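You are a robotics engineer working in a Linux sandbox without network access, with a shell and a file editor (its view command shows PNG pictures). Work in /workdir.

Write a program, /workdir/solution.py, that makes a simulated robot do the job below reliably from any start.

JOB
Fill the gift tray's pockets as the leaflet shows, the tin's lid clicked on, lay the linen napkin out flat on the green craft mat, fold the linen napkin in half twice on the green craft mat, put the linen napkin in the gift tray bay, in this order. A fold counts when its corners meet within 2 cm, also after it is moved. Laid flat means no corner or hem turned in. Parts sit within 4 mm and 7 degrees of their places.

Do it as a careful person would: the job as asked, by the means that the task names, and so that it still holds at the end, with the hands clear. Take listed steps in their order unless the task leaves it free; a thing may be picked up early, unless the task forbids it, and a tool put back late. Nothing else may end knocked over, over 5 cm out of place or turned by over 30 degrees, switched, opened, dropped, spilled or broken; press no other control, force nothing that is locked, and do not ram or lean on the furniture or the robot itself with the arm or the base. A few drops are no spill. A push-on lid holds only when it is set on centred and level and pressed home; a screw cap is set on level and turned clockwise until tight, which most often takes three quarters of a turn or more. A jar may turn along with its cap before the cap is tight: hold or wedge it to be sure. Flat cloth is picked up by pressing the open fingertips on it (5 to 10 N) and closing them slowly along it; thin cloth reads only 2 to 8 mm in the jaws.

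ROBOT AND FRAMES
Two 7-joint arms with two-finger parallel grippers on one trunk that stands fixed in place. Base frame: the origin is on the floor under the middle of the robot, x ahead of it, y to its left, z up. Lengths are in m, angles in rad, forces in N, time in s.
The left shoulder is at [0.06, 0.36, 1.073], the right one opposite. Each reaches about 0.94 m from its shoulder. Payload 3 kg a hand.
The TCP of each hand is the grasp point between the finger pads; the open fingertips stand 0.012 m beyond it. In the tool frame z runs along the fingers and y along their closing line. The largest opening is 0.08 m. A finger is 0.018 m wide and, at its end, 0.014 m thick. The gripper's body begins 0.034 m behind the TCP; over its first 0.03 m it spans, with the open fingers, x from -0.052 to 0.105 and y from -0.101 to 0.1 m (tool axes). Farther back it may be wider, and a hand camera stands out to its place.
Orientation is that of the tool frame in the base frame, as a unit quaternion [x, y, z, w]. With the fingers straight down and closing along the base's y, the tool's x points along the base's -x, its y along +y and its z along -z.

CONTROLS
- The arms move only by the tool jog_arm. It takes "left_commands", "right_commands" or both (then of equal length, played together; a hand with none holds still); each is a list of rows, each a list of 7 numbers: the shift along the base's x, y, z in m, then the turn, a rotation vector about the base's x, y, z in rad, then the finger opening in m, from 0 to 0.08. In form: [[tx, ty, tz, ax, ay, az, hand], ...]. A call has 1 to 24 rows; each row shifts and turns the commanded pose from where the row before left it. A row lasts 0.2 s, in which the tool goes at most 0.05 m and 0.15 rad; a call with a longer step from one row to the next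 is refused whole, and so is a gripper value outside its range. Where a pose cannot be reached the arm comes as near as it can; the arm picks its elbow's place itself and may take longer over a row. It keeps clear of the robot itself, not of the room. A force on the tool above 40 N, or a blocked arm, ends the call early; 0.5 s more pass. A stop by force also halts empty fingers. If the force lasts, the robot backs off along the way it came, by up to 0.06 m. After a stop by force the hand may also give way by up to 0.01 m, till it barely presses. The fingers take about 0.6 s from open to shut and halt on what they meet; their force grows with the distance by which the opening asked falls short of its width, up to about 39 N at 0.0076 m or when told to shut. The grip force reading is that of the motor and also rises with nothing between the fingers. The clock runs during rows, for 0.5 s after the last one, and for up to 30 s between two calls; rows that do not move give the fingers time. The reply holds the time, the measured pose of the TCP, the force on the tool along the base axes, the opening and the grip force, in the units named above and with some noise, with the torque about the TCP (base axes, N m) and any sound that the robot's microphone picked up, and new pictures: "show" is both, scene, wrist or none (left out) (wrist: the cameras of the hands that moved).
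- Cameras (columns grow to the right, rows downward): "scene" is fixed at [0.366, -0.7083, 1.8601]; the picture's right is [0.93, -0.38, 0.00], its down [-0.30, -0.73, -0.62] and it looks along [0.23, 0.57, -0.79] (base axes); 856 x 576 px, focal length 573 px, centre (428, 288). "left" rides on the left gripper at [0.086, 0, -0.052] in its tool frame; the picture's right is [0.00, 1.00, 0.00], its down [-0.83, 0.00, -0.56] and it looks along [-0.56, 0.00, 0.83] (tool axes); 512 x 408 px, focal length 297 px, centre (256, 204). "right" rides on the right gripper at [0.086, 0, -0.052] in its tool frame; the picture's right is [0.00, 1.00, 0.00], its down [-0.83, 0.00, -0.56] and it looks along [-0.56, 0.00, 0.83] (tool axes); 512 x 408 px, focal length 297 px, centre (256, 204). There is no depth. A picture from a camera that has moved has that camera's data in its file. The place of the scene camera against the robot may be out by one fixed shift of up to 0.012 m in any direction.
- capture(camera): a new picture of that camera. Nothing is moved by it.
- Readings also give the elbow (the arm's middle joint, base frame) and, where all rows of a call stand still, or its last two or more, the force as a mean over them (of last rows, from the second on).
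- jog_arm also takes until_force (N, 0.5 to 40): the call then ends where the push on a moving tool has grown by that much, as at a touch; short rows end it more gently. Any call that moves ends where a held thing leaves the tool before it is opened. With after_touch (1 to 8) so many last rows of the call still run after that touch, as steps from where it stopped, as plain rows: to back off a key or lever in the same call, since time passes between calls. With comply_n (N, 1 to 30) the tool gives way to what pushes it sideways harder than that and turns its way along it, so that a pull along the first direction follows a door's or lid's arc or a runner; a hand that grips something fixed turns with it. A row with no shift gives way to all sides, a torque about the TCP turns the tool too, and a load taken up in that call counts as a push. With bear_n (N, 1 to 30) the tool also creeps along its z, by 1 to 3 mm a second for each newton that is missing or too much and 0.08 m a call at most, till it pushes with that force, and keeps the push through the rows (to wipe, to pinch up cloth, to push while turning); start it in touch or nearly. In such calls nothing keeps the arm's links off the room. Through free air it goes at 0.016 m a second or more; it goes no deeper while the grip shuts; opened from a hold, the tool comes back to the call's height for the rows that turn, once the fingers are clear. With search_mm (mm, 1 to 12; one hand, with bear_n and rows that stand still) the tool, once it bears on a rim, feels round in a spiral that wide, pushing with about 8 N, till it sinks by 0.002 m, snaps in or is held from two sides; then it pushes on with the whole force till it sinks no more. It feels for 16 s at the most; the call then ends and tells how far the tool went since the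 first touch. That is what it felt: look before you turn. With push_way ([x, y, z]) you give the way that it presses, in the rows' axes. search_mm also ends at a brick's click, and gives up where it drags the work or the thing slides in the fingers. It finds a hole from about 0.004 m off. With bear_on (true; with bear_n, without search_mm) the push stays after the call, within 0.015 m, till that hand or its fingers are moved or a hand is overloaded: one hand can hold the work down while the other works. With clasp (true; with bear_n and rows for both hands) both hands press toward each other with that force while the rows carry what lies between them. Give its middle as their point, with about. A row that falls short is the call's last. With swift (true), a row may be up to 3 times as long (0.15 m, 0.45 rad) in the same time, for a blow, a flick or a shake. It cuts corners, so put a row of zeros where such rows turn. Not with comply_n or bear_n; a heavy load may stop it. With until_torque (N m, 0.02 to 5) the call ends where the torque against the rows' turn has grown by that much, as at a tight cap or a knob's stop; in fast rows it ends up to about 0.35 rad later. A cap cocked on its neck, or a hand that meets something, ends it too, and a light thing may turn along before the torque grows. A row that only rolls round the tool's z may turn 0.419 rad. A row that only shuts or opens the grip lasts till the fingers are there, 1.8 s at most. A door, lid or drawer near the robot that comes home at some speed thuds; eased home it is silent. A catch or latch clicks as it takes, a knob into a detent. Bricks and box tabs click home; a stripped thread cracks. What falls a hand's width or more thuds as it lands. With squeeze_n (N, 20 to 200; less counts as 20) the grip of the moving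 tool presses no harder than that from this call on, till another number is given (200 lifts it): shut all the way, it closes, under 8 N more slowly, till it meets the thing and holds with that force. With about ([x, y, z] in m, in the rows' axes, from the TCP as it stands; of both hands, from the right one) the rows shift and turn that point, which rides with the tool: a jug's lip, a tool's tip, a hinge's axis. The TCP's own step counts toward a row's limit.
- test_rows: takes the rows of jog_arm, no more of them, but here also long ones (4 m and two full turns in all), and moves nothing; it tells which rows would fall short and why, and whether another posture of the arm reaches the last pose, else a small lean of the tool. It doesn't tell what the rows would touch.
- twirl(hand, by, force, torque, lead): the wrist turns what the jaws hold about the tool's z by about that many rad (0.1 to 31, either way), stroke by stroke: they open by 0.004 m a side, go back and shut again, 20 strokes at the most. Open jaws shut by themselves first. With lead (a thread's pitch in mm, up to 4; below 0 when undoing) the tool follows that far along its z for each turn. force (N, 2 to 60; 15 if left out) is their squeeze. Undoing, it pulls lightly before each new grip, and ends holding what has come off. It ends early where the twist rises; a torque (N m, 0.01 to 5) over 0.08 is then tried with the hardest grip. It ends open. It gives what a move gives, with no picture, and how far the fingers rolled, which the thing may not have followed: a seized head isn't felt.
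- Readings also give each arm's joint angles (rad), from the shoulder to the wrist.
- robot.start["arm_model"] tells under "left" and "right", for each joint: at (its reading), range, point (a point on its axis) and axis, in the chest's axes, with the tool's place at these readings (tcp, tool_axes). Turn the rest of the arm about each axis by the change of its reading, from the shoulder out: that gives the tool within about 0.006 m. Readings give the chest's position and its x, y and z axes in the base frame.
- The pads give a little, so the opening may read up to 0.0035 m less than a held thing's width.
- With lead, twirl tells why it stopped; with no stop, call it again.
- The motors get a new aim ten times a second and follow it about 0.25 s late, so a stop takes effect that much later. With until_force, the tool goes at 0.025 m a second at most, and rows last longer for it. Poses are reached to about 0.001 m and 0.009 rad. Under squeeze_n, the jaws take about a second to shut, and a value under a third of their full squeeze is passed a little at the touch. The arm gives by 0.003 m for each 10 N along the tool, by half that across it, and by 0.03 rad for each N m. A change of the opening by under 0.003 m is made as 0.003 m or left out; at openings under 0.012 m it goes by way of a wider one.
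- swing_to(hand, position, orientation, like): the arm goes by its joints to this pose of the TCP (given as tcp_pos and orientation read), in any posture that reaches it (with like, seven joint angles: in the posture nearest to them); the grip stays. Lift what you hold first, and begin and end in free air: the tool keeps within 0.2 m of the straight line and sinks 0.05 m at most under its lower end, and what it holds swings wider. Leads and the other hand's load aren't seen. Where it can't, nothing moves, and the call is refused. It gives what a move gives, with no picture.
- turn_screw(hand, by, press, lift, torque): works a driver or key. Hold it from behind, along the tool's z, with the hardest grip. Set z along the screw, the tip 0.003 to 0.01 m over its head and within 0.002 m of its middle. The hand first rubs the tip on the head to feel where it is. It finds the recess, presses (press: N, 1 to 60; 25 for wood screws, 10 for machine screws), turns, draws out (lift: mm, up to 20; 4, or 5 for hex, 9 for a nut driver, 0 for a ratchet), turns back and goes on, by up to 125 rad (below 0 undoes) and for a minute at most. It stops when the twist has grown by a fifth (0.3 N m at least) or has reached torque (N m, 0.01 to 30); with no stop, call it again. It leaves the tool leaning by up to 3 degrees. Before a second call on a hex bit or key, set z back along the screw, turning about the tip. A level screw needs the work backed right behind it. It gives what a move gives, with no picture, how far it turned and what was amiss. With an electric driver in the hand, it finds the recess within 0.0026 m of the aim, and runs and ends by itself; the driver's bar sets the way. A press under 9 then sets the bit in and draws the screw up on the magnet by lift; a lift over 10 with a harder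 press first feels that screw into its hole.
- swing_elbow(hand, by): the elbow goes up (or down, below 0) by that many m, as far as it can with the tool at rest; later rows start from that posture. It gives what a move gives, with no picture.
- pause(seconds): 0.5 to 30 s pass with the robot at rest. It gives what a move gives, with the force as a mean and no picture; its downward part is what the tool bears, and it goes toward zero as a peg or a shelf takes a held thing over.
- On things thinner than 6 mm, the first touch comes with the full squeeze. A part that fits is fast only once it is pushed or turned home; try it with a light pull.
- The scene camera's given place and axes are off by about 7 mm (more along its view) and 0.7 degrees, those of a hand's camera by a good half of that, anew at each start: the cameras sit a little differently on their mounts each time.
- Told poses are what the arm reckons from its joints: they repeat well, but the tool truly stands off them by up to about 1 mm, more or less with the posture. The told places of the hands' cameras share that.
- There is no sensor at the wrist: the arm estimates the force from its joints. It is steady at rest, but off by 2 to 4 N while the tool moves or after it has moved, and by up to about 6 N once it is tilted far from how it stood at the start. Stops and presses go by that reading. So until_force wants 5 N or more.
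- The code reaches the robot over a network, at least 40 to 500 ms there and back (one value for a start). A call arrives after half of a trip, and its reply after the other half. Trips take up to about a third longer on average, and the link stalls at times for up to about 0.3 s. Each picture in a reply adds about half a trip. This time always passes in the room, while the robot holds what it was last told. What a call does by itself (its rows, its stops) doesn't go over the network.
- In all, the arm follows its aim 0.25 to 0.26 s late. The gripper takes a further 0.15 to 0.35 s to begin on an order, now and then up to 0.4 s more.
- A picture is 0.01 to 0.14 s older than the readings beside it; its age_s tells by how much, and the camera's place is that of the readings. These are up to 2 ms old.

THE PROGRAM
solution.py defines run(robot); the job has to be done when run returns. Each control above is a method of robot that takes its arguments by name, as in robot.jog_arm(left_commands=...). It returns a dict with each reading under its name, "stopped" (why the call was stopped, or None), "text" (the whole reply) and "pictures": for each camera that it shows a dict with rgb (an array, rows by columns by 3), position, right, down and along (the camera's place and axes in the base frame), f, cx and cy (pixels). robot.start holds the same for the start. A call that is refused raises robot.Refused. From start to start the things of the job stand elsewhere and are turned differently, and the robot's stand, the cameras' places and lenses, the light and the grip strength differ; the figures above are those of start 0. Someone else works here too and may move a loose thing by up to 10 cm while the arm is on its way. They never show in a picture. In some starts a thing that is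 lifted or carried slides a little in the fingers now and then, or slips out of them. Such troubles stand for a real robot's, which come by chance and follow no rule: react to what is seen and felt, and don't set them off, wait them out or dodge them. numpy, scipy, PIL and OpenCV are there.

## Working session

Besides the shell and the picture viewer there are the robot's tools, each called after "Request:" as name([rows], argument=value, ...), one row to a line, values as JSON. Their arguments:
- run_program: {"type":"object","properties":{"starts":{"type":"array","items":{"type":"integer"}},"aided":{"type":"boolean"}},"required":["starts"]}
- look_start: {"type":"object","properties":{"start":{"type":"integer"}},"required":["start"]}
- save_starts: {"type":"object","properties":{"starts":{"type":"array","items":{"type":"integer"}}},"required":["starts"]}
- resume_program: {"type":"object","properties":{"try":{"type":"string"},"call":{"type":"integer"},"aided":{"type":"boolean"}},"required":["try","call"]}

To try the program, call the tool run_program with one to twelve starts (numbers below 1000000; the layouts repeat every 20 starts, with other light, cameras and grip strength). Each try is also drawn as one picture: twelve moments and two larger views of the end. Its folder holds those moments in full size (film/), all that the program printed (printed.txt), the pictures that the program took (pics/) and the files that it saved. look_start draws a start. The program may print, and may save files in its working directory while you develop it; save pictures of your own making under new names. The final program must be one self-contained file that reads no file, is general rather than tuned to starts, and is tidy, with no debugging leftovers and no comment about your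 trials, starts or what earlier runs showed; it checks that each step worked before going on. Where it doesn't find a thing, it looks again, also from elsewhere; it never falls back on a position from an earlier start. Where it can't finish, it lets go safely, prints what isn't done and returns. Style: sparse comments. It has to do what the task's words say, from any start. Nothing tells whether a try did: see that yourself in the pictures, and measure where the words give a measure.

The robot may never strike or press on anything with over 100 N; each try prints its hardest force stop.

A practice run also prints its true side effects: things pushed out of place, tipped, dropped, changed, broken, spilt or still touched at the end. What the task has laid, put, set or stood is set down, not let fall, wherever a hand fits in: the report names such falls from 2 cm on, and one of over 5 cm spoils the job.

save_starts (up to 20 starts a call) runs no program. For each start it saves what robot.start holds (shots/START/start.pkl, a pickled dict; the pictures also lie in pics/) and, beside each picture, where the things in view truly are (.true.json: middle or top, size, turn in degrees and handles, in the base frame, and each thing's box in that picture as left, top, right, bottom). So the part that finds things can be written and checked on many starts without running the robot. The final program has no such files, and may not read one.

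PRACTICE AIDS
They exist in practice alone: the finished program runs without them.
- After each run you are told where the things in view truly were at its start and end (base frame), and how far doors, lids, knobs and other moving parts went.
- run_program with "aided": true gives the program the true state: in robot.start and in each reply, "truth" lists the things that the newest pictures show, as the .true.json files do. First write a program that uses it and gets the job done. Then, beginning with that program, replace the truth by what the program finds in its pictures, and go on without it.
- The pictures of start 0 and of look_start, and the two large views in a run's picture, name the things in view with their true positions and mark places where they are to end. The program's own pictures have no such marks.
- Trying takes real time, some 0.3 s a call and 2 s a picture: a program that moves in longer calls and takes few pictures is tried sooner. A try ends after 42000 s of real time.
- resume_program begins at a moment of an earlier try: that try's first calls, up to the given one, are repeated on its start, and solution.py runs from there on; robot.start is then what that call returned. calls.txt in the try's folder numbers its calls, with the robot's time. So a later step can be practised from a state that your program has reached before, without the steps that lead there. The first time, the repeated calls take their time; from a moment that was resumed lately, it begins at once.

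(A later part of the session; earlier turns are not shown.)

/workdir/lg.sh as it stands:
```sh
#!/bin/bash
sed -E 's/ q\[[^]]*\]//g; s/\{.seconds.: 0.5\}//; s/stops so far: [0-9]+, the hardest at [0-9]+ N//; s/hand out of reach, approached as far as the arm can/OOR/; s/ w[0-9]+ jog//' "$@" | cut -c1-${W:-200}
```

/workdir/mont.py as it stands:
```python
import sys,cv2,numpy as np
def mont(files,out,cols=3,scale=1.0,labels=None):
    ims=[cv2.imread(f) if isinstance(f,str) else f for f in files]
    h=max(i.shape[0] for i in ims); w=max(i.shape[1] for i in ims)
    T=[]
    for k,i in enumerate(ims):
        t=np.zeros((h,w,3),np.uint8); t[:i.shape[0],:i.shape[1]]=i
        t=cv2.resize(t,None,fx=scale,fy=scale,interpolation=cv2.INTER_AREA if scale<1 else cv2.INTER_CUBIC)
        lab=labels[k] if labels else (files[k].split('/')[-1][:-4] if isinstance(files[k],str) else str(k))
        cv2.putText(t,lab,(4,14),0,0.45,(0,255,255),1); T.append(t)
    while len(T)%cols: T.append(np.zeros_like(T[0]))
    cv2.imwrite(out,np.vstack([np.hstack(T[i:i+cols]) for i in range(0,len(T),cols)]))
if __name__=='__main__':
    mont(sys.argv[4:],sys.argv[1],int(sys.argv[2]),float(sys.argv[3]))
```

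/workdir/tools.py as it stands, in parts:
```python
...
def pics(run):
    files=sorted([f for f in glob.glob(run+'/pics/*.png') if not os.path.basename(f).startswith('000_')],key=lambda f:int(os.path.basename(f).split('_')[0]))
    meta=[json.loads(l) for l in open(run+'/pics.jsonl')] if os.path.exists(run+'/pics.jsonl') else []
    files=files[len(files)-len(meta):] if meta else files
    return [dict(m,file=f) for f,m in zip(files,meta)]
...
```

View /workdir/v/a.png

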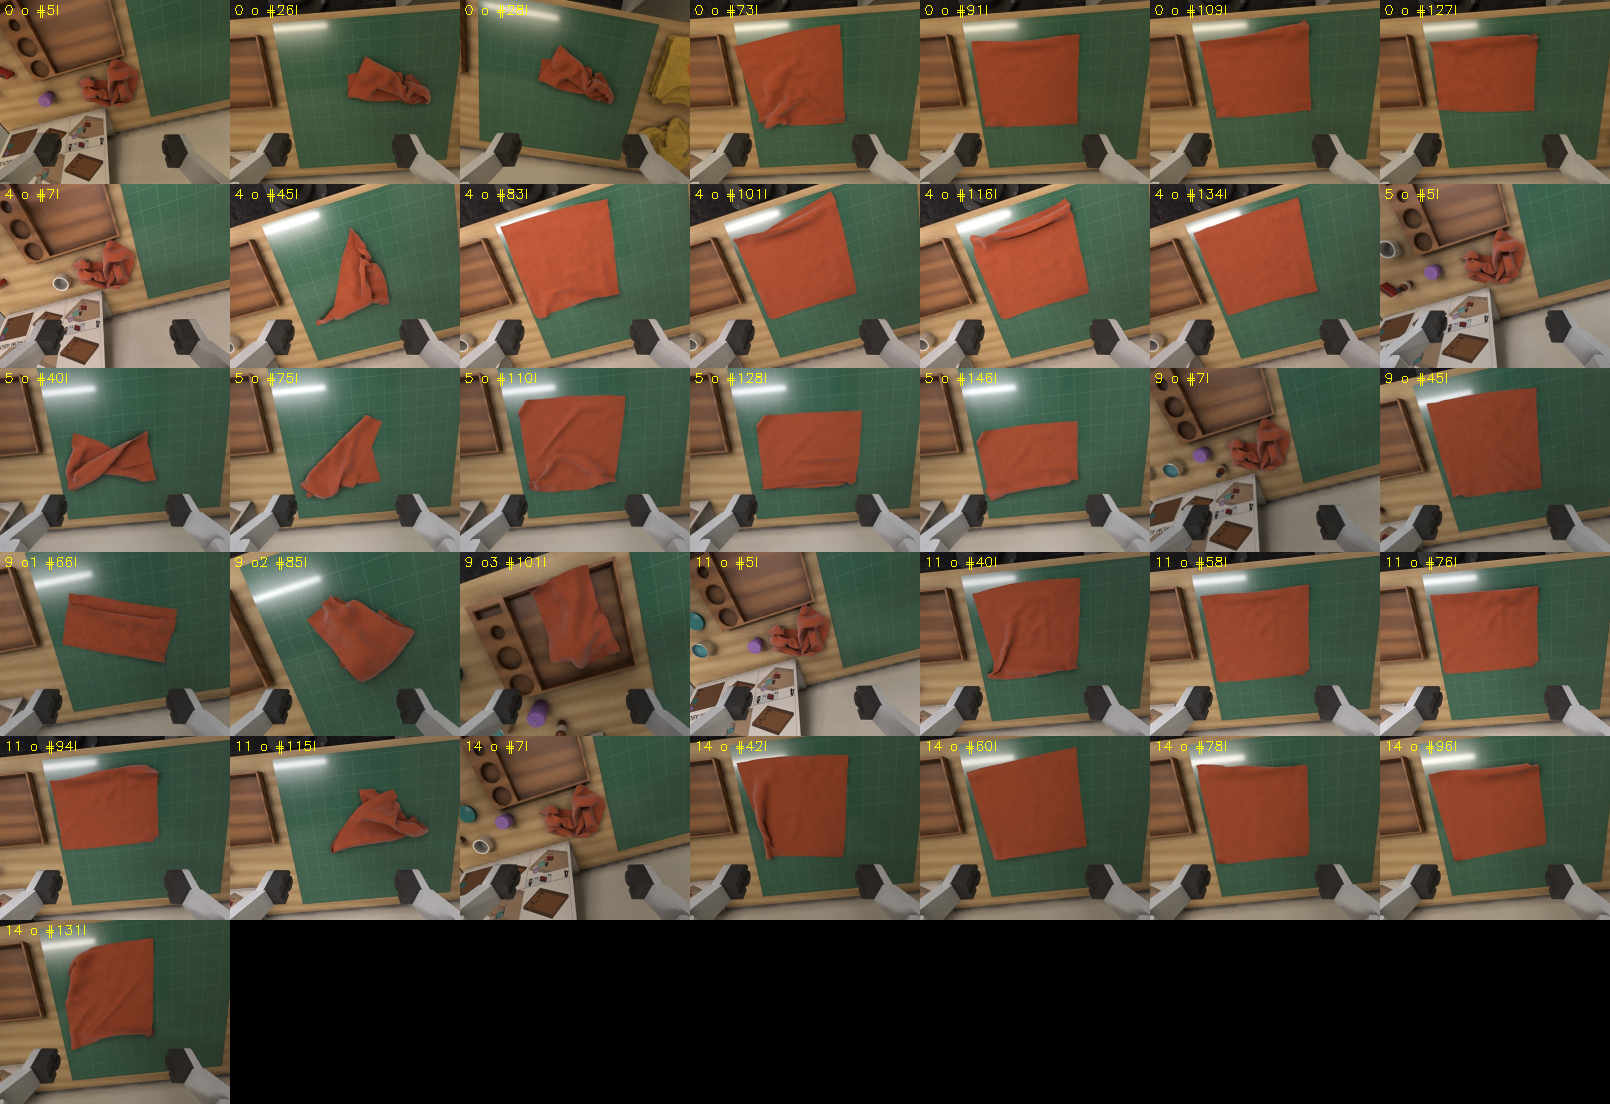

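```bash
cd /workdir && grep -h -B1 "passed its limit" runs/012_start{7,6,1,2,19}/log.txt | grep -v TROUBLE | grep "passed its" | ./lg.sh | cut -c1-130; echo; grep -h -B2 "TROUBLE.*left the tool" runs/012_start{12,14}/log.txt | ./lg.sh | cut -c1-200; echo; awk '/^## L/{c++} c==1' runs/012_start11/log.txt | head -24 | ./lg.sh | cut -c1-190; python3 tools.py '012_start11,012_start14,012_start9' L,F1 6 0.5
```

```text
96 t224.0  L [0.7494, 0.4515, 1.0446] F[-2.3, 0.2, -0.3] g0.0025 6.2N R [0.7515, 0.1309, 1.0453] F[2.2, -1.6, -0.1] g0.0023 5.9N  
108 t254.4  L [0.7422, 0.3265, 0.8643] F[0.6, -0.7, 1.0] g0.06 0.1N  stopped in row 23 (left hand): the force on the tool passed i
116 t274.7  L [0.743, 0.3262, 0.8661] F[-0.4, -0.1, -2.5] g0.06 0.0N  stopped in row 23 (left hand): the force on the tool passed 
124 t294.9  L [0.7423, 0.3256, 0.8638] F[-0.1, 0.9, 0.2] g0.06 0.1N  stopped in row 24 (left hand): the force on the tool passed i
24 t41.8  L [0.7494, 0.3332, 1.0674] F[-2.0, 0.9, -1.1] g0.0021 27.2N R [0.7509, 0.1236, 1.0712] F[-2.4, -0.4, 1.7] g0.0023 3.6N  
22 t46.0  L [0.7615, 0.2269, 1.0756] F[-16.9, -1.6, 5.2] g0.0036 38.1N R [0.7692, 0.0524, 1.0832] F[1.6, 0.7, 0.0] g0.0024 5.6N  s
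63 t133.1  L [0.7595, 0.2703, 1.0712] F[-3.0, 0.0, 4.4] g0.0028 36.7N R [0.7664, 0.0533, 1.0819] F[-0.3, -0.2, -0.6] g0.0024 9.8N 
152 t336.7  L [0.7556, 0.3932, 1.0728] F[-2.1, 1.0, 1.9] g0.0024 10.5N R [0.7583, 0.054, 1.0753] F[-1.2, 0.2, -0.4] g0.0016 36.3N 
7 t10.2  L [0.6419, -0.1251, 0.7929] F[-0.8, -0.4, 2.2] g0.0602 0.1N  stopped in row 4 (left hand): the force on the tool passed i
31 t56.9  L [0.7494, 0.3159, 1.0636] F[-5.0, -0.6, 0.5] g0.0035 31.6N R [0.7446, 0.0751, 1.0665] F[-0.3, 1.8, -0.7] g0.0022 10.2N 
33 t60.5  R [0.7439, 0.0807, 0.8104] F[0.3, 3.9, 3.4] g0.0022 9.6N  stopped in row 10 (left hand): the force on the tool passed it
72 t137.0  L [0.75, 0.314, 1.0653] F[0.8, -1.7, 0.3] g0.0022 26.6N R [0.7483, 0.079, 1.0623] F[-0.3, -0.8, 0.2] g0.0026 34.2N  sto
84 t162.0  L [0.7747, 0.2525, 0.8938] F[0.8, -0.5, 0.9] g0.0602 0.0N  stopped in row 7 (left hand): the force on the tool passed i
92 t172.7  L [0.7746, 0.2507, 0.8984] F[0.4, -0.8, 1.4] g0.0602 0.1N  stopped in row 7 (left hand): the force on the tool passed i
125 t279.9  L [0.7647, 0.371, 1.077] F[1.6, -1.1, 1.4] g0.0029 8.7N R [0.7546, 0.0626, 1.0748] F[-0.6, -0.8, 1.1] g0.0022 5.8N  st
150 t335.1  R [0.4306, 0.3045, 0.7543] F[-0.4, 1.6, 3.4] g0.0 24.4N  stopped in row 7 (right hand): the force on the tool passed i
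184 t398.9  L [0.3805, 0.3071, 0.7561] F[1.6, -1.2, 0.8] g0.041 0.2N  stopped in row 1 (left hand): the force on the tool passed i

## S4
82 t159.2  L [0.2973, 0.4351, 1.0597] F[-2.1, -1.5, 1.4] g0.0003 0.2N R [0.2975, 0.1638, 1.0595] F[0.1, -2.0, -1.6] g0.0039 6.6N stopped in row 23 (left hand): the held thing left the tool; the comman
TROUBLE a move ended early: stopped in row 23 (left hand): the held thing left the tool; the commanded pose is now the measured one
--
139 pic right [[0.662, 0.139, 0.758], [0.456, 0.174, 0.749], [0.383, 0.413, 0.743], [0.627, 0.418, 0.773]] 0.71 0.795
140 t271.6  L [0.3134, 0.4446, 1.0646] F[0.5, -0.7, 0.2] g0.0 20.9N R [0.3137, 0.1243, 1.0645] F[0.8, -0.4, -1.3] g0.0022 5.5N stopped in row 15 (left hand): the held thing left the tool; the commande
TROUBLE a move ended early: stopped in row 15 (left hand): the held thing left the tool; the commanded pose is now the measured one

## L
41 t88.9  L [0.4486, 0.4566, 0.803] F[0.7, 1.4, 1.5] g0.0499 0.0N
42 t92.1  R [0.4618, 0.1432, 0.8031] F[-0.1, -0.6, -1.4] g0.0499 0.2N
43 t93.5  L [0.4486, 0.4564, 0.7664] F[0.5, 1.3, 0.1] g0.0499 0.0N R [0.4623, 0.1426, 0.7667] F[-1.2, 0.7, -1.1] g0.0499 0.0N
44 t95.1  L [0.4493, 0.4569, 0.7556] F[-0.4, 0.0, 6.0] g0.0499 0.0N R [0.4626, 0.1437, 0.7555] F[0.6, -2.7, 4.7] g0.0496 0.1N
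45 t97.8  L [0.4724, 0.455, 0.7555] F[-1.3, 0.9, 8.6] g0.0031 3.8N R [0.4848, 0.1469, 0.7554] F[-2.5, 1.6, 1.7] g0.0022 5.7N
46 t99.2  L [0.4724, 0.4553, 0.7851] F[1.0, 1.3, -0.4] g0.0025 2.0N R [0.4845, 0.1468, 0.7849] F[-1.3, 0.7, -0.4] g0.0022 5.7N
47 pic left [[0.466, 0.466, 0.757], [0.688, 0.432, 0.743], [0.721, 0.127, 0.743], [0.476, 0.143, 0.757]] 0.76 0.787
48 pic right [[0.466, 0.466, 0.756], [0.688, 0.432, 0.743], [0.721, 0.127, 0.743], [0.476, 0.143, 0.757]] 0.76 0.787
49 t104.5  L [0.8101, 0.451, 1.0691] F[-1.5, 0.2, -0.2] g0.0025 2.2N R [0.8099, 0.1302, 1.0687] F[-0.7, -1.3, 1.5] g0.0022 5.4N
50 pic left [[0.805, 0.462, 1.04], [0.791, 0.431, 0.783], [0.846, 0.119, 0.788], [0.823, 0.14, 1.044]] 0.09 1.077
51 t109.2  L [0.45, 0.4512, 0.7675] F[1.2, 0.9, 0.7] g0.0025 2.8N R [0.4505, 0.1289, 0.7683] F[0.7, 0.1, -1.8] g0.0022 5.1N
52 t110.4  L [0.4501, 0.4514, 0.7664] F[0.9, 0.2, 0.5] g0.0025 1.5N R [0.4497, 0.1292, 0.7671] F[-1.3, 0.6, -1.2] g0.0022 5.3N
53 t112.0  L [0.4502, 0.4513, 0.7559] F[0.6, -1.5, 11.4] g0.0025 2.0N R [0.4508, 0.1312, 0.7561] F[-0.4, -0.2, 4.2] g0.0022 5.2N
54 t114.7  L [0.4218, 0.4509, 0.7558] F[1.8, 0.7, 5.7] g0.0505 1.2N R [0.4228, 0.1316, 0.756] F[0.9, 0.6, 4.0] g0.0499 0.3N
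55 t116.5  L [0.4215, 0.4511, 0.8553] F[0.7, -0.8, -2.0] g0.0502 0.1N R [0.424, 0.1321, 0.855] F[1.1, -0.7, -2.3] g0.0499 0.1N
56 t119.7  R [0.3996, -0.3793, 0.9993] F[-1.5, 1.9, -1.9] g0.0499 0.0N
## o
57 t123.0  L [0.5576, 0.3131, 1.1035] F[-0.3, 0.4, -0.5] g0.08 0.1N
58 pic left [[0.462, 0.462, 0.743], [0.714, 0.44, 0.742], [0.729, 0.126, 0.743], [0.445, 0.145, 0.743]] 0.9 0.754
outline 0.884 [([0.436, 0.123], 89, [0.36, 0.33], 0.1), ([0.734, 0.123], 90, [0.33, 0.33], 0.4), ([0.432, 0.461], 84, [0.32, 0.38], 0.4)]
flat? [0.3327 0.3012 0.3325 0.2956] 0.01037592549461065 0.8843949593656607
pair [0.4356 0.1235] [0.4318 0.4606] 0.337 0.5 True [True, True]
pair [0.734  0.1226] [0.7329 0.4385] 0.316 10.0 False [True, True]
```

View /workdir/v/a.png

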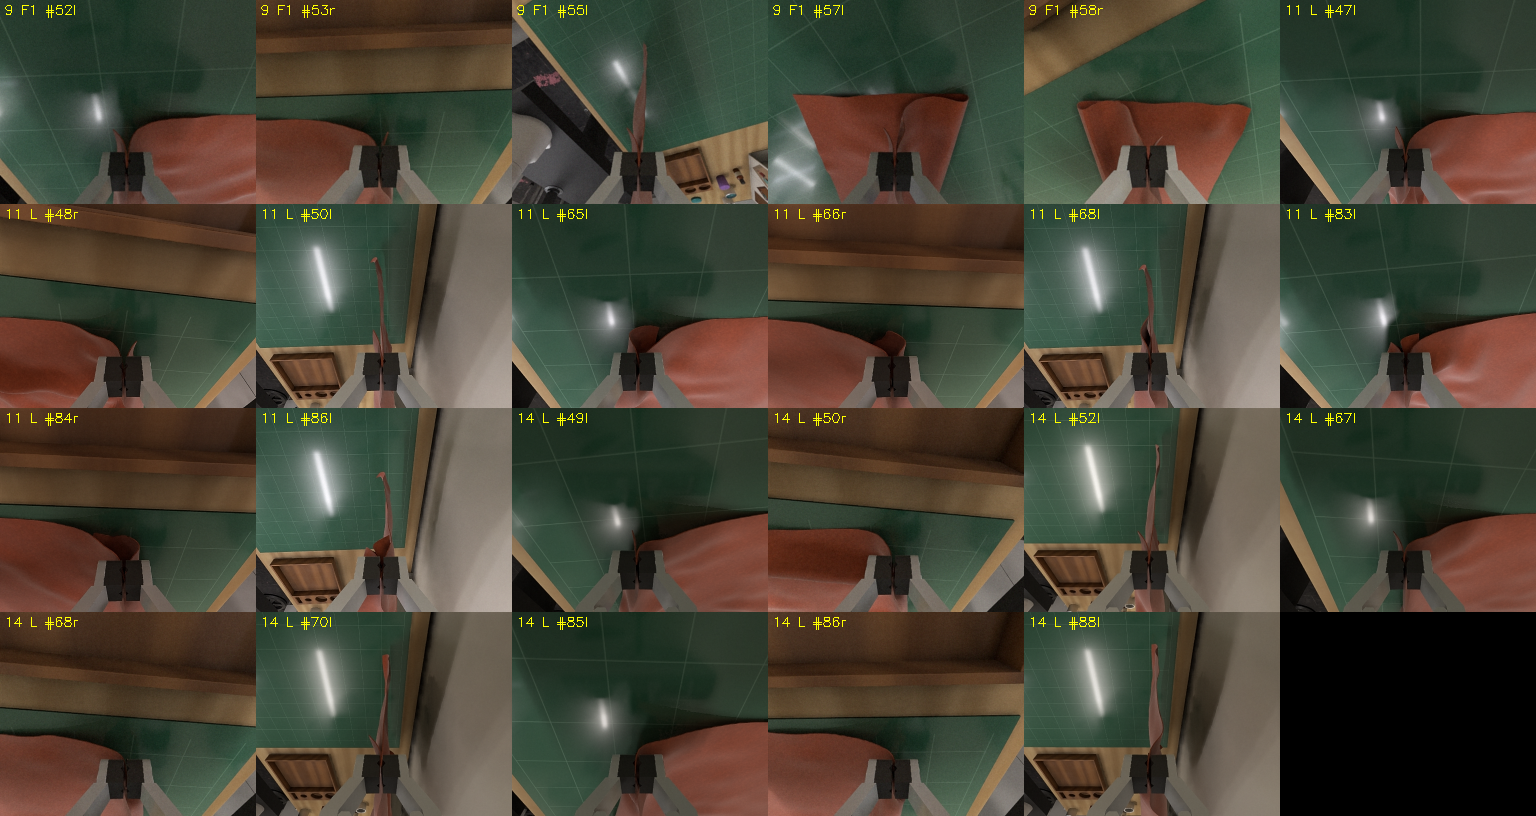

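```bash
cd /workdir && for k in 12 0 6 11; do echo "== $k"; awk '/^## A/{p=1} /^## (S3|o)/{p=0} p' runs/012_start$k/log.txt | ./lg.sh | grep -vE "^##" | head -13 | cut -c1-170; done; python3 - <<'E'
from tools import *
F=[];L=[]
for k in (12,0,6,11,1,19):
    P=[p for p in pics(f'runs/012_start{k}') if p['tag']=='A']
    for a in P[:6]: F.append(a['file']);L.append(f"{k} A{a['call']} g{a['state']['right_grip_width']}")
mont(F,'v/a.png',8,0.39,L)
E
```

```text
== 12
16 t28.6  R [0.4709, 0.2301, 0.9042] F[-0.2, -2.1, 0.3] g0.08 0.1N
17 pic right [[0.564, 0.53, 0.78], [0.568, 0.352, 0.77], [0.605, 0.32, 0.765], [0.573, 0.411, 0.749]] 0.22 0.852
outline 0.323 [([0.593, 0.328], 88, [0.03, 0.02], 2.3)]
hang 0.233625262158076
A MISS
18 t31.2  R [0.4717, 0.2303, 0.9746] F[0.1, -2.2, -1.9] g0.04 0.1N
19 t32.7  R [0.4711, 0.2304, 0.9042] F[-0.8, -2.3, -0.6] g0.08 0.0N
20 pic right [[0.565, 0.53, 0.78], [0.569, 0.352, 0.77], [0.605, 0.321, 0.765], [0.573, 0.41, 0.749]] 0.22 0.852
outline 0.322 [([0.593, 0.331], 94, [0.03, 0.02], 2.2)]
hang 0.2332131922255734
A MISS
21 t35.5  R [0.4716, 0.2302, 0.9735] F[1.0, -1.3, -2.2] g0.04 0.1N
TROUBLE no corner came free
== 0
14 t28.3  R [0.5138, 0.1992, 0.9039] F[-0.2, 0.0, 1.5] g0.08 0.0N
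15 pic right [[0.583, 0.406, 0.743], [0.591, 0.325, 0.748], [0.603, 0.495, 0.743], [0.618, 0.527, 0.789]] 0.24 0.856
outline 0.301 [([0.676, 0.33], 110, [0.03, 0.03], 3.3), ([0.59, 0.325], 109, [0.05, 0.08], 2.5)]
hang 0.21366183624773727
A MISS
16 t31.7  R [0.5152, 0.1995, 0.9738] F[-1.1, -0.1, 2.2] g0.04 0.1N
17 t32.7  R [0.5132, 0.2007, 0.9046] F[-1.1, -1.0, 1.1] g0.08 0.1N
18 pic right [[0.583, 0.406, 0.743], [0.591, 0.325, 0.748], [0.603, 0.495, 0.743], [0.618, 0.527, 0.79]] 0.24 0.856
outline 0.303 [([0.676, 0.329], 110, [0.03, 0.03], 3.0), ([0.538, 0.387], 75, [0.29, 0.04], 3.9), ([0.59, 0.326], 109, [0.04, 0.08], 2.7)]
hang 0.21360015478552122
A MISS
19 t35.1  R [0.5143, 0.2009, 0.9745] F[-0.1, 0.2, -0.2] g0.04 0.0N
TROUBLE no corner came free
== 6
16 t30.3  R [0.4869, 0.1766, 0.9044] F[1.0, -0.3, 2.1] g0.08 0.0N
17 pic right [[0.585, 0.297, 0.744], [0.492, 0.299, 0.749], [0.581, 0.464, 0.743], [0.595, 0.498, 0.771]] 0.33 0.859
outline 0.496 [([0.718, 0.314], 73, [0.16, 0.03], 3.3), ([0.495, 0.301], 108, [0.03, 0.14], 3.1)]
hang 0.2430296548438957
18 t32.3  R [0.5357, 0.3075, 0.805] F[0.1, 1.0, 2.1] g0.06 0.0N
19 t33.6  R [0.5359, 0.3068, 0.769] F[1.0, -0.3, 2.4] g0.06 0.0N
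20 t35.0  R [0.5354, 0.3087, 0.7582] F[-0.6, 0.3, 8.0] g0.06 0.0N
21 t37.2  R [0.5617, 0.3061, 0.7584] F[-3.2, 0.2, 7.2] g0.0025 3.2N
22 t38.4  R [0.5615, 0.3059, 0.7881] F[0.4, 0.5, 0.8] g0.0023 2.9N
23 pic right [[0.593, 0.297, 0.747], [0.551, 0.293, 0.76], [0.582, 0.464, 0.743], [0.596, 0.497, 0.77]] 0.29 0.859
44 t83.9  R [0.4873, 0.1781, 0.904] F[1.0, 1.0, 1.8] g0.08 0.0N 
45 pic right [[0.561, 0.532, 0.798], [0.606, 0.408, 0.744], [0.475, 0.367, 0.745], [0.55, 0.434, 0.748]] 0.26 0.847
outline 0.368 []
== 11
14 t29.4  R [0.4969, 0.2226, 0.9042] F[-0.9, -1.0, -0.9] g0.08 0.1N
15 pic right [[0.589, 0.593, 0.76], [0.588, 0.407, 0.743], [0.497, 0.294, 0.743], [0.646, 0.437, 0.774]] 0.25 0.848
outline 0.405 [([0.498, 0.289], 70, [0.02, 0.09], 3.9)]
hang 0.294530698417241
16 t31.9  R [0.4935, 0.3264, 0.8056] F[-1.1, 1.4, -0.3] g0.0499 0.1N
17 t33.3  R [0.494, 0.3267, 0.7691] F[0.7, 0.9, -1.3] g0.0499 0.0N
18 t34.9  R [0.4945, 0.3254, 0.7573] F[1.1, 1.8, 3.3] g0.0499 0.0N
19 t37.2  R [0.4855, 0.3475, 0.758] F[-1.4, -0.2, 5.3] g0.0031 22.6N
20 t38.6  R [0.4851, 0.3482, 0.7878] F[-0.7, 0.1, -0.1] g0.0019 23.0N
21 pic right [[0.589, 0.593, 0.76], [0.588, 0.408, 0.743], [0.474, 0.343, 0.773], [0.644, 0.436, 0.776]] 0.24 0.849
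103 t222.0  R [0.4965, 0.2222, 0.9035] F[-0.5, 0.3, -0.7] g0.08 0.1N
104 pic right [[0.482, 0.364, 0.747], [0.672, 0.254, 0.764], [0.5, 0.476, 0.743], [0.601, 0.507, 0.783]] 0.32 0.835
outline 0.462 [([0.484, 0.366], 80, [0.04, 0.07], 1.0)]
```

View /workdir/v/a.png

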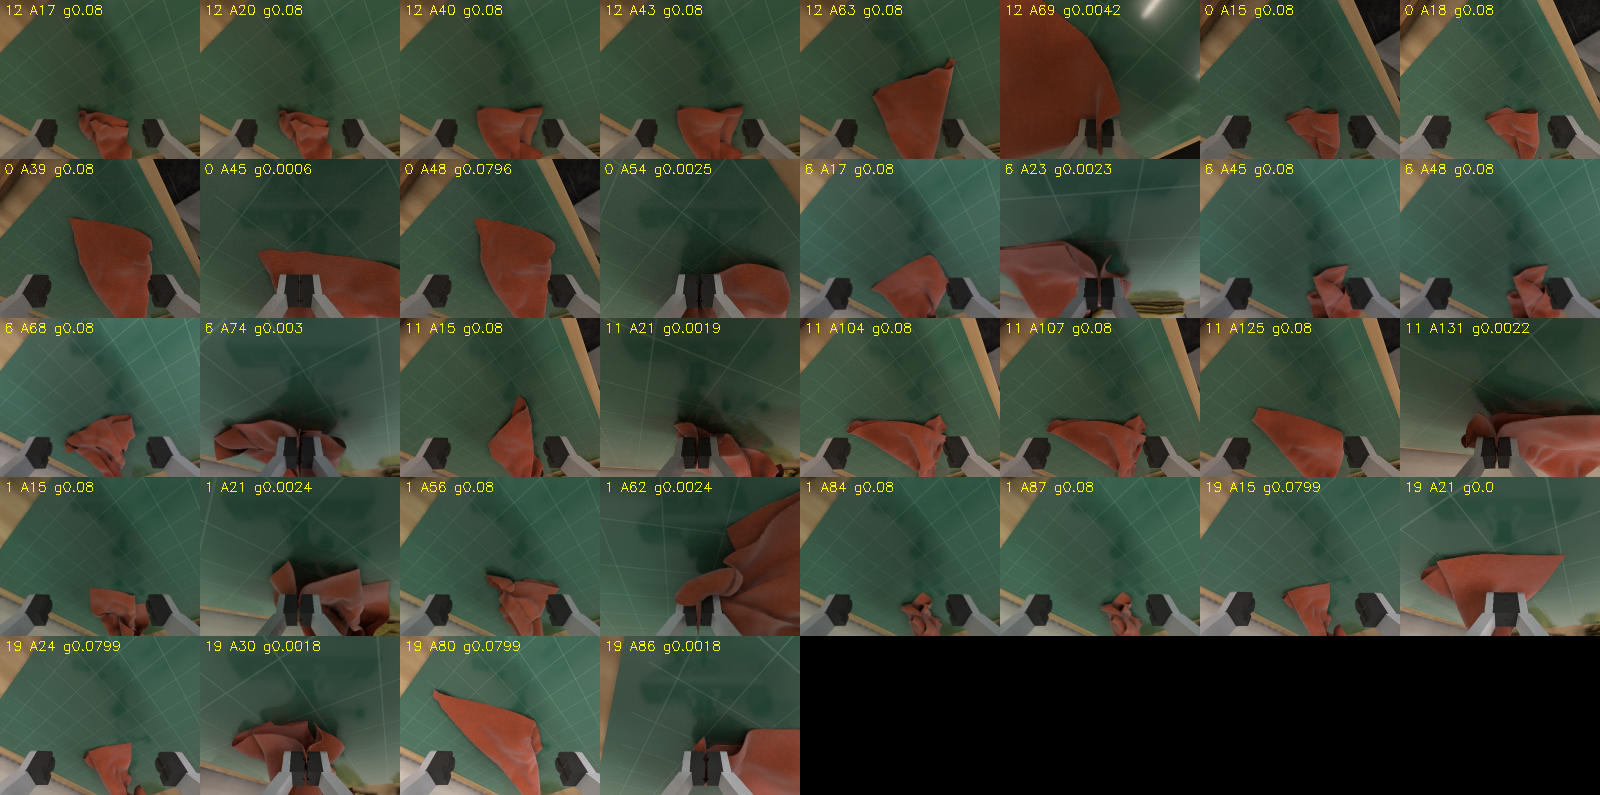

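```bash
cd /workdir; ls; wc -l src/*; cat src/core.py
```

```text
an1.py
an2.py
an3.py
lg.sh
mock.py
mockdir
mont.py
pics
runs
shots
solution.py
src
start0
t_col.py
t_out.py
tools.py
v
   436 src/cloth.py
   291 src/cloth_old.py
   383 src/cloth_v2.py
   258 src/core.py
    43 src/dbg.py
   161 src/see_cloth.py
    46 src/x0.py
    23 src/x1.py
    64 src/x10.py
    49 src/x2.py
   105 src/x3.py
    34 src/x4.py
    25 src/x5.py
     7 src/x6.py
    57 src/x7.py
    44 src/x8.py
    37 src/x9.py
    52 src/xc.py
    61 src/xlib.py
  2176 total
"""Packs the gift tray, then lays out, folds and stows the napkin."""
import itertools

import cv2
import numpy as np
from scipy import ndimage
from scipy.optimize import least_squares
from scipy.spatial.transform import Rotation as Rot

HANDS = ("left", "right")
BENCH = 0.74
TIPS = 0.012
OPEN = 0.08
DOWN = Rot.from_quat([0, 1, 0, 0])
UP = np.array([0.0, 0.0, 1.0])
CAMERA_AT = np.array([0.086, 0.0, -0.052])
SHOULDER = {"left": np.array([0.06, 0.36, 1.073]), "right": np.array([0.06, -0.36, 1.073])}
norm = np.linalg.norm


class Trouble(Exception):
    """A step did not work."""


# ---------------------------------------------------------------- geometry

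def unit(v):
    v = np.asarray(v, float)
    return v / max(norm(v), 1e-12)


def heading(angle):
    return np.array([np.cos(angle), np.sin(angle)])


def bearing(v):
    return float(np.arctan2(v[1], v[0]))


def across(v):
    return np.array([-v[1], v[0]])


def wrap(angle, period=2 * np.pi):
    return (angle + period / 2) % period - period / 2


def at(xy, z):
    return np.array([xy[0], xy[1], z], float)


def upright(yaw=0.0, lean=0.0):
    """Fingers down, the camera behind the heading yaw, fingertips swung ahead by lean."""
    return Rot.from_euler("z", yaw) * Rot.from_euler("y", -lean) * DOWN


def radial(hand, xy):
    return bearing(np.asarray(xy)[:2] - SHOULDER[hand][:2])


def stretch(hand, pos, rot):
    """Distance from the shoulder to the wrist."""
    z = rot.apply(UP)
    v = np.asarray(pos) - 0.207 * z - SHOULDER[hand]
    axial = v @ z
    return float(np.hypot(axial, norm(v - axial * z) - 0.088))


def wrist_room(hand, xy, yaw):
    """Angle left to the nearer stop of the last joint; yaw is not wrapped."""
    turn = (yaw - radial(hand, xy)) * (1 if hand == "left" else -1)
    return min(2.07 - turn, turn + 3.64)


def reaching(hand, pos, wanted):
    """The orientation nearest to the wanted one that the arm reaches comfortably."""
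    side = at(across(heading(radial(hand, pos))), 0.0)
    tried = []
    for lean in sorted(np.radians(np.arange(-30, 76, 2)), key=abs):
        tried.append(Rot.from_rotvec(-lean * side) * wanted)
        if 0.27 <= stretch(hand, pos, tried[-1]) <= 0.69:
            return tried[-1]
    return min(tried, key=lambda rot: abs(stretch(hand, pos, rot) - 0.5))


def in_reach(hand, pos):
    return stretch(hand, pos, reaching(hand, pos, DOWN)) <= 0.692


def easy_yaw(hand, xy, yaw, period=np.pi, turn=0.0):
    """The equivalent yaw that suits the wrist best, also after a further turn."""
    return min((yaw + k * period for k in range(-4, 5)), key=lambda y: abs(y + turn / 2 - radial(hand, xy))
               + 30 * max(0.0, 0.3 - min(wrist_room(hand, xy, y), wrist_room(hand, xy, y + turn))))


class View:
    """A picture with the pose of its camera."""

    def __init__(self, picture, mount=None):
        self.rgb = np.asarray(picture["rgb"])
        self.told = np.array(picture["position"], float), Rot.from_matrix(
            np.array([picture["right"], picture["down"], picture["along"]], float).T).as_matrix()
        self.f, self.centre = picture["f"], np.array([picture["cx"], picture["cy"]]) - 0.5
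        self.size = self.rgb.shape[1::-1]
        self.correct(np.zeros(6) if mount is None else mount)

    def correct(self, mount):
        pos, axes = self.told
        self.pos = pos + axes @ mount[:3]
        self.axes = axes @ Rot.from_rotvec(mount[3:]).as_matrix()

    def project(self, points):
        q = (np.asarray(points, float) - self.pos) @ self.axes
        return q[..., :2] / np.maximum(q[..., 2:], 1e-4) * self.f + self.centre

    def ray(self, pixels):
        q = (np.asarray(pixels, float) - self.centre) / self.f
        return np.concatenate([q, np.ones_like(q[..., :1])], -1) @ self.axes.T

    def on_plane(self, pixels, z):
        d = self.ray(pixels)
        return self.pos + d * (z - self.pos[2]) / np.minimum(d[..., 2:], -1e-6)

    def sample(self, image, pixels):
        p = np.asarray(pixels, np.float32)
        grid = p.reshape(-1, p.shape[-2], 2)
        out = cv2.remap(image, grid[..., 0], grid[..., 1], cv2.INTER_LINEAR, borderValue=0)
        return out.reshape(p.shape[:-1] + image.shape[2:])


class Chart:
    """A level raster over the bench: columns run along x, rows along y."""

    def __init__(self, middle, half, step):
        self.step = step
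        self.origin = np.asarray(middle, float)[:2] - half
        n = np.round(2 * np.broadcast_to(half, 2) / step).astype(int) + 1
        self.xy = self.origin + step * np.stack(np.meshgrid(np.arange(n[0]), np.arange(n[1])), -1)

    def draw(self, view, image, z):
        points = np.concatenate([self.xy, np.full(self.xy.shape[:2] + (1,), z)], -1)
        return view.sample(image, view.project(points))

    def world(self, cells):
        return self.origin + self.step * np.asarray(cells, float)

    def cell(self, xy):
        return (np.asarray(xy, float) - self.origin) / self.step


# ---------------------------------------------------------------- the robot

class Rig:
    """Both arms, moved through absolute poses."""

    def __init__(self, robot):
        self.robot = robot
        self.state = dict(robot.start)
        self.grip = {h: OPEN for h in HANDS}
        self.mount = {h: np.zeros(6) for h in HANDS}
        self.heard = ""
        dbg_init(self)  #DBG
        self.aim = {h: (self.pos(h), self.rot(h)) for h in HANDS}

    def call(self, control, **arguments):
        reply = getattr(self.robot, control)(**arguments)
        self.state.update(reply)
        self.heard += "".join(line for line in reply["text"].lower().splitlines() if "sound" in line or "heard" in line)
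        dbg_call(self, control, arguments, reply)  #DBG
        return reply

    def pos(self, hand):
        return np.array(self.state[hand + "_tcp_pos"], float)

    def rot(self, hand):
        return Rot.from_quat(self.state[hand + "_orientation"])

    def force(self, hand):
        return np.array(self.state[hand + "_contact_force"], float)

    def width(self, hand):
        return float(self.state[hand + "_grip_width"])

    def joints(self, hand):
        return np.array(self.state[hand + "_joint angles"], float)

    def yaw(self, hand):
        """The hand's yaw, unwrapped the way its last joint stands."""
        y = self.rot(hand).apply([0, 1, 0])
        rough = radial(hand, self.pos(hand)) + self.joints(hand)[6] * (1 if hand == "left" else -1)
        return rough + wrap(bearing(y) - np.pi / 2 - rough)

    def look(self, hand):
        view = View(self.call("capture", camera=hand)["pictures"][hand], self.mount[hand])
        view.opening = self.width(hand)
        return view

    def play(self, rows, **options):
        """Sends rows in as many calls as needed; returns why they stopped, or None."""
        for first in range(0, len(next(iter(rows.values()))), 24):
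            batch = {h: np.array(r[first:first + 24], float) for h, r in rows.items()}
            stopped = self.call("jog_arm", **{h + "_commands": r.tolist() for h, r in batch.items()}, **options)["stopped"]
            for h, r in batch.items():
                pos, rot = self.aim[h]
                for row in r:
                    pos, rot = pos + row[:3], Rot.from_rotvec(row[3:6]) * rot
                self.aim[h] = pos, rot
                if not stopped and (norm(pos - self.pos(h)) > 0.014 or (rot * self.rot(h).inv()).magnitude() > 0.12):
                    stopped = "fell short"
                    log("FELL SHORT", h, pos)  #DBG
            if stopped:
                self.aim.update({h: (self.pos(h), self.rot(h)) for h in rows})
                return stopped
        return None

    def settle(self, *hands):
        """At rest in free air, the measured pose is the commanded one."""
        self.aim.update({h: (self.pos(h), self.rot(h)) for h in hands})

    def travel(self, *stations, pace=0.048, **options):
        """Each station maps hands to (position, orientation, opening); None keeps a value."""
        hands = [h for h in HANDS if any(h in s for s in stations)]
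        now = dict(self.aim)
        rows = {h: [] for h in hands}
        for station in stations:
            steps = {}
            for h in hands:
                pos, rot, grip = (*station.get(h, ()), None, None, None)[:3]
                pos = now[h][0] if pos is None else np.asarray(pos, float)
                rot = now[h][1] if rot is None else rot
                if grip is not None:
                    self.grip[h] = float(np.clip(grip, 0.0, OPEN))
                steps[h] = np.r_[pos - now[h][0], (rot * now[h][1].inv()).as_rotvec()]
                now[h] = pos, rot
            need = max(max(norm(s[:3]) / station.get("pace", pace), norm(s[3:]) / 0.145) for s in steps.values())
            n = max(int(np.ceil(need)), station.get("rows", 1))
            for h in hands:
                rows[h] += [np.r_[steps[h] / n, self.grip[h]]] * n
        return self.play(rows, **options)

    def route(self, hand, pos, yaw, lean=None, grip=None):
        """Stations of a straight move in which the wrist turns the way its joint allows."""
        start, pos, yaw0 = self.pos(hand), np.asarray(pos, float), self.yaw(hand)
        goal = reaching(hand, pos, upright(yaw)) if lean is None else upright(yaw, lean)
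        tilt0 = (upright(yaw0).inv() * self.rot(hand)).as_rotvec()
        tilt1 = (upright(yaw).inv() * goal).as_rotvec()
        n = int(np.ceil(abs(yaw - yaw0) / 1.4)) or 1
        return [{hand: (start + t * (pos - start),
                        upright(yaw0 + t * (yaw - yaw0)) * Rot.from_rotvec(tilt0 + t * (tilt1 - tilt0)), grip)}
                for t in np.arange(1, n + 1) / n]

    def go(self, hand, pos=None, rot=None, grip=None, **options):
        return self.travel({hand: (pos, rot, grip)}, **options)


def viewpoint(camera, yaw, lean):
    """Where the TCP is when the hand's camera is at this place."""
    return np.asarray(camera, float) - upright(yaw, lean).apply(CAMERA_AT)
```

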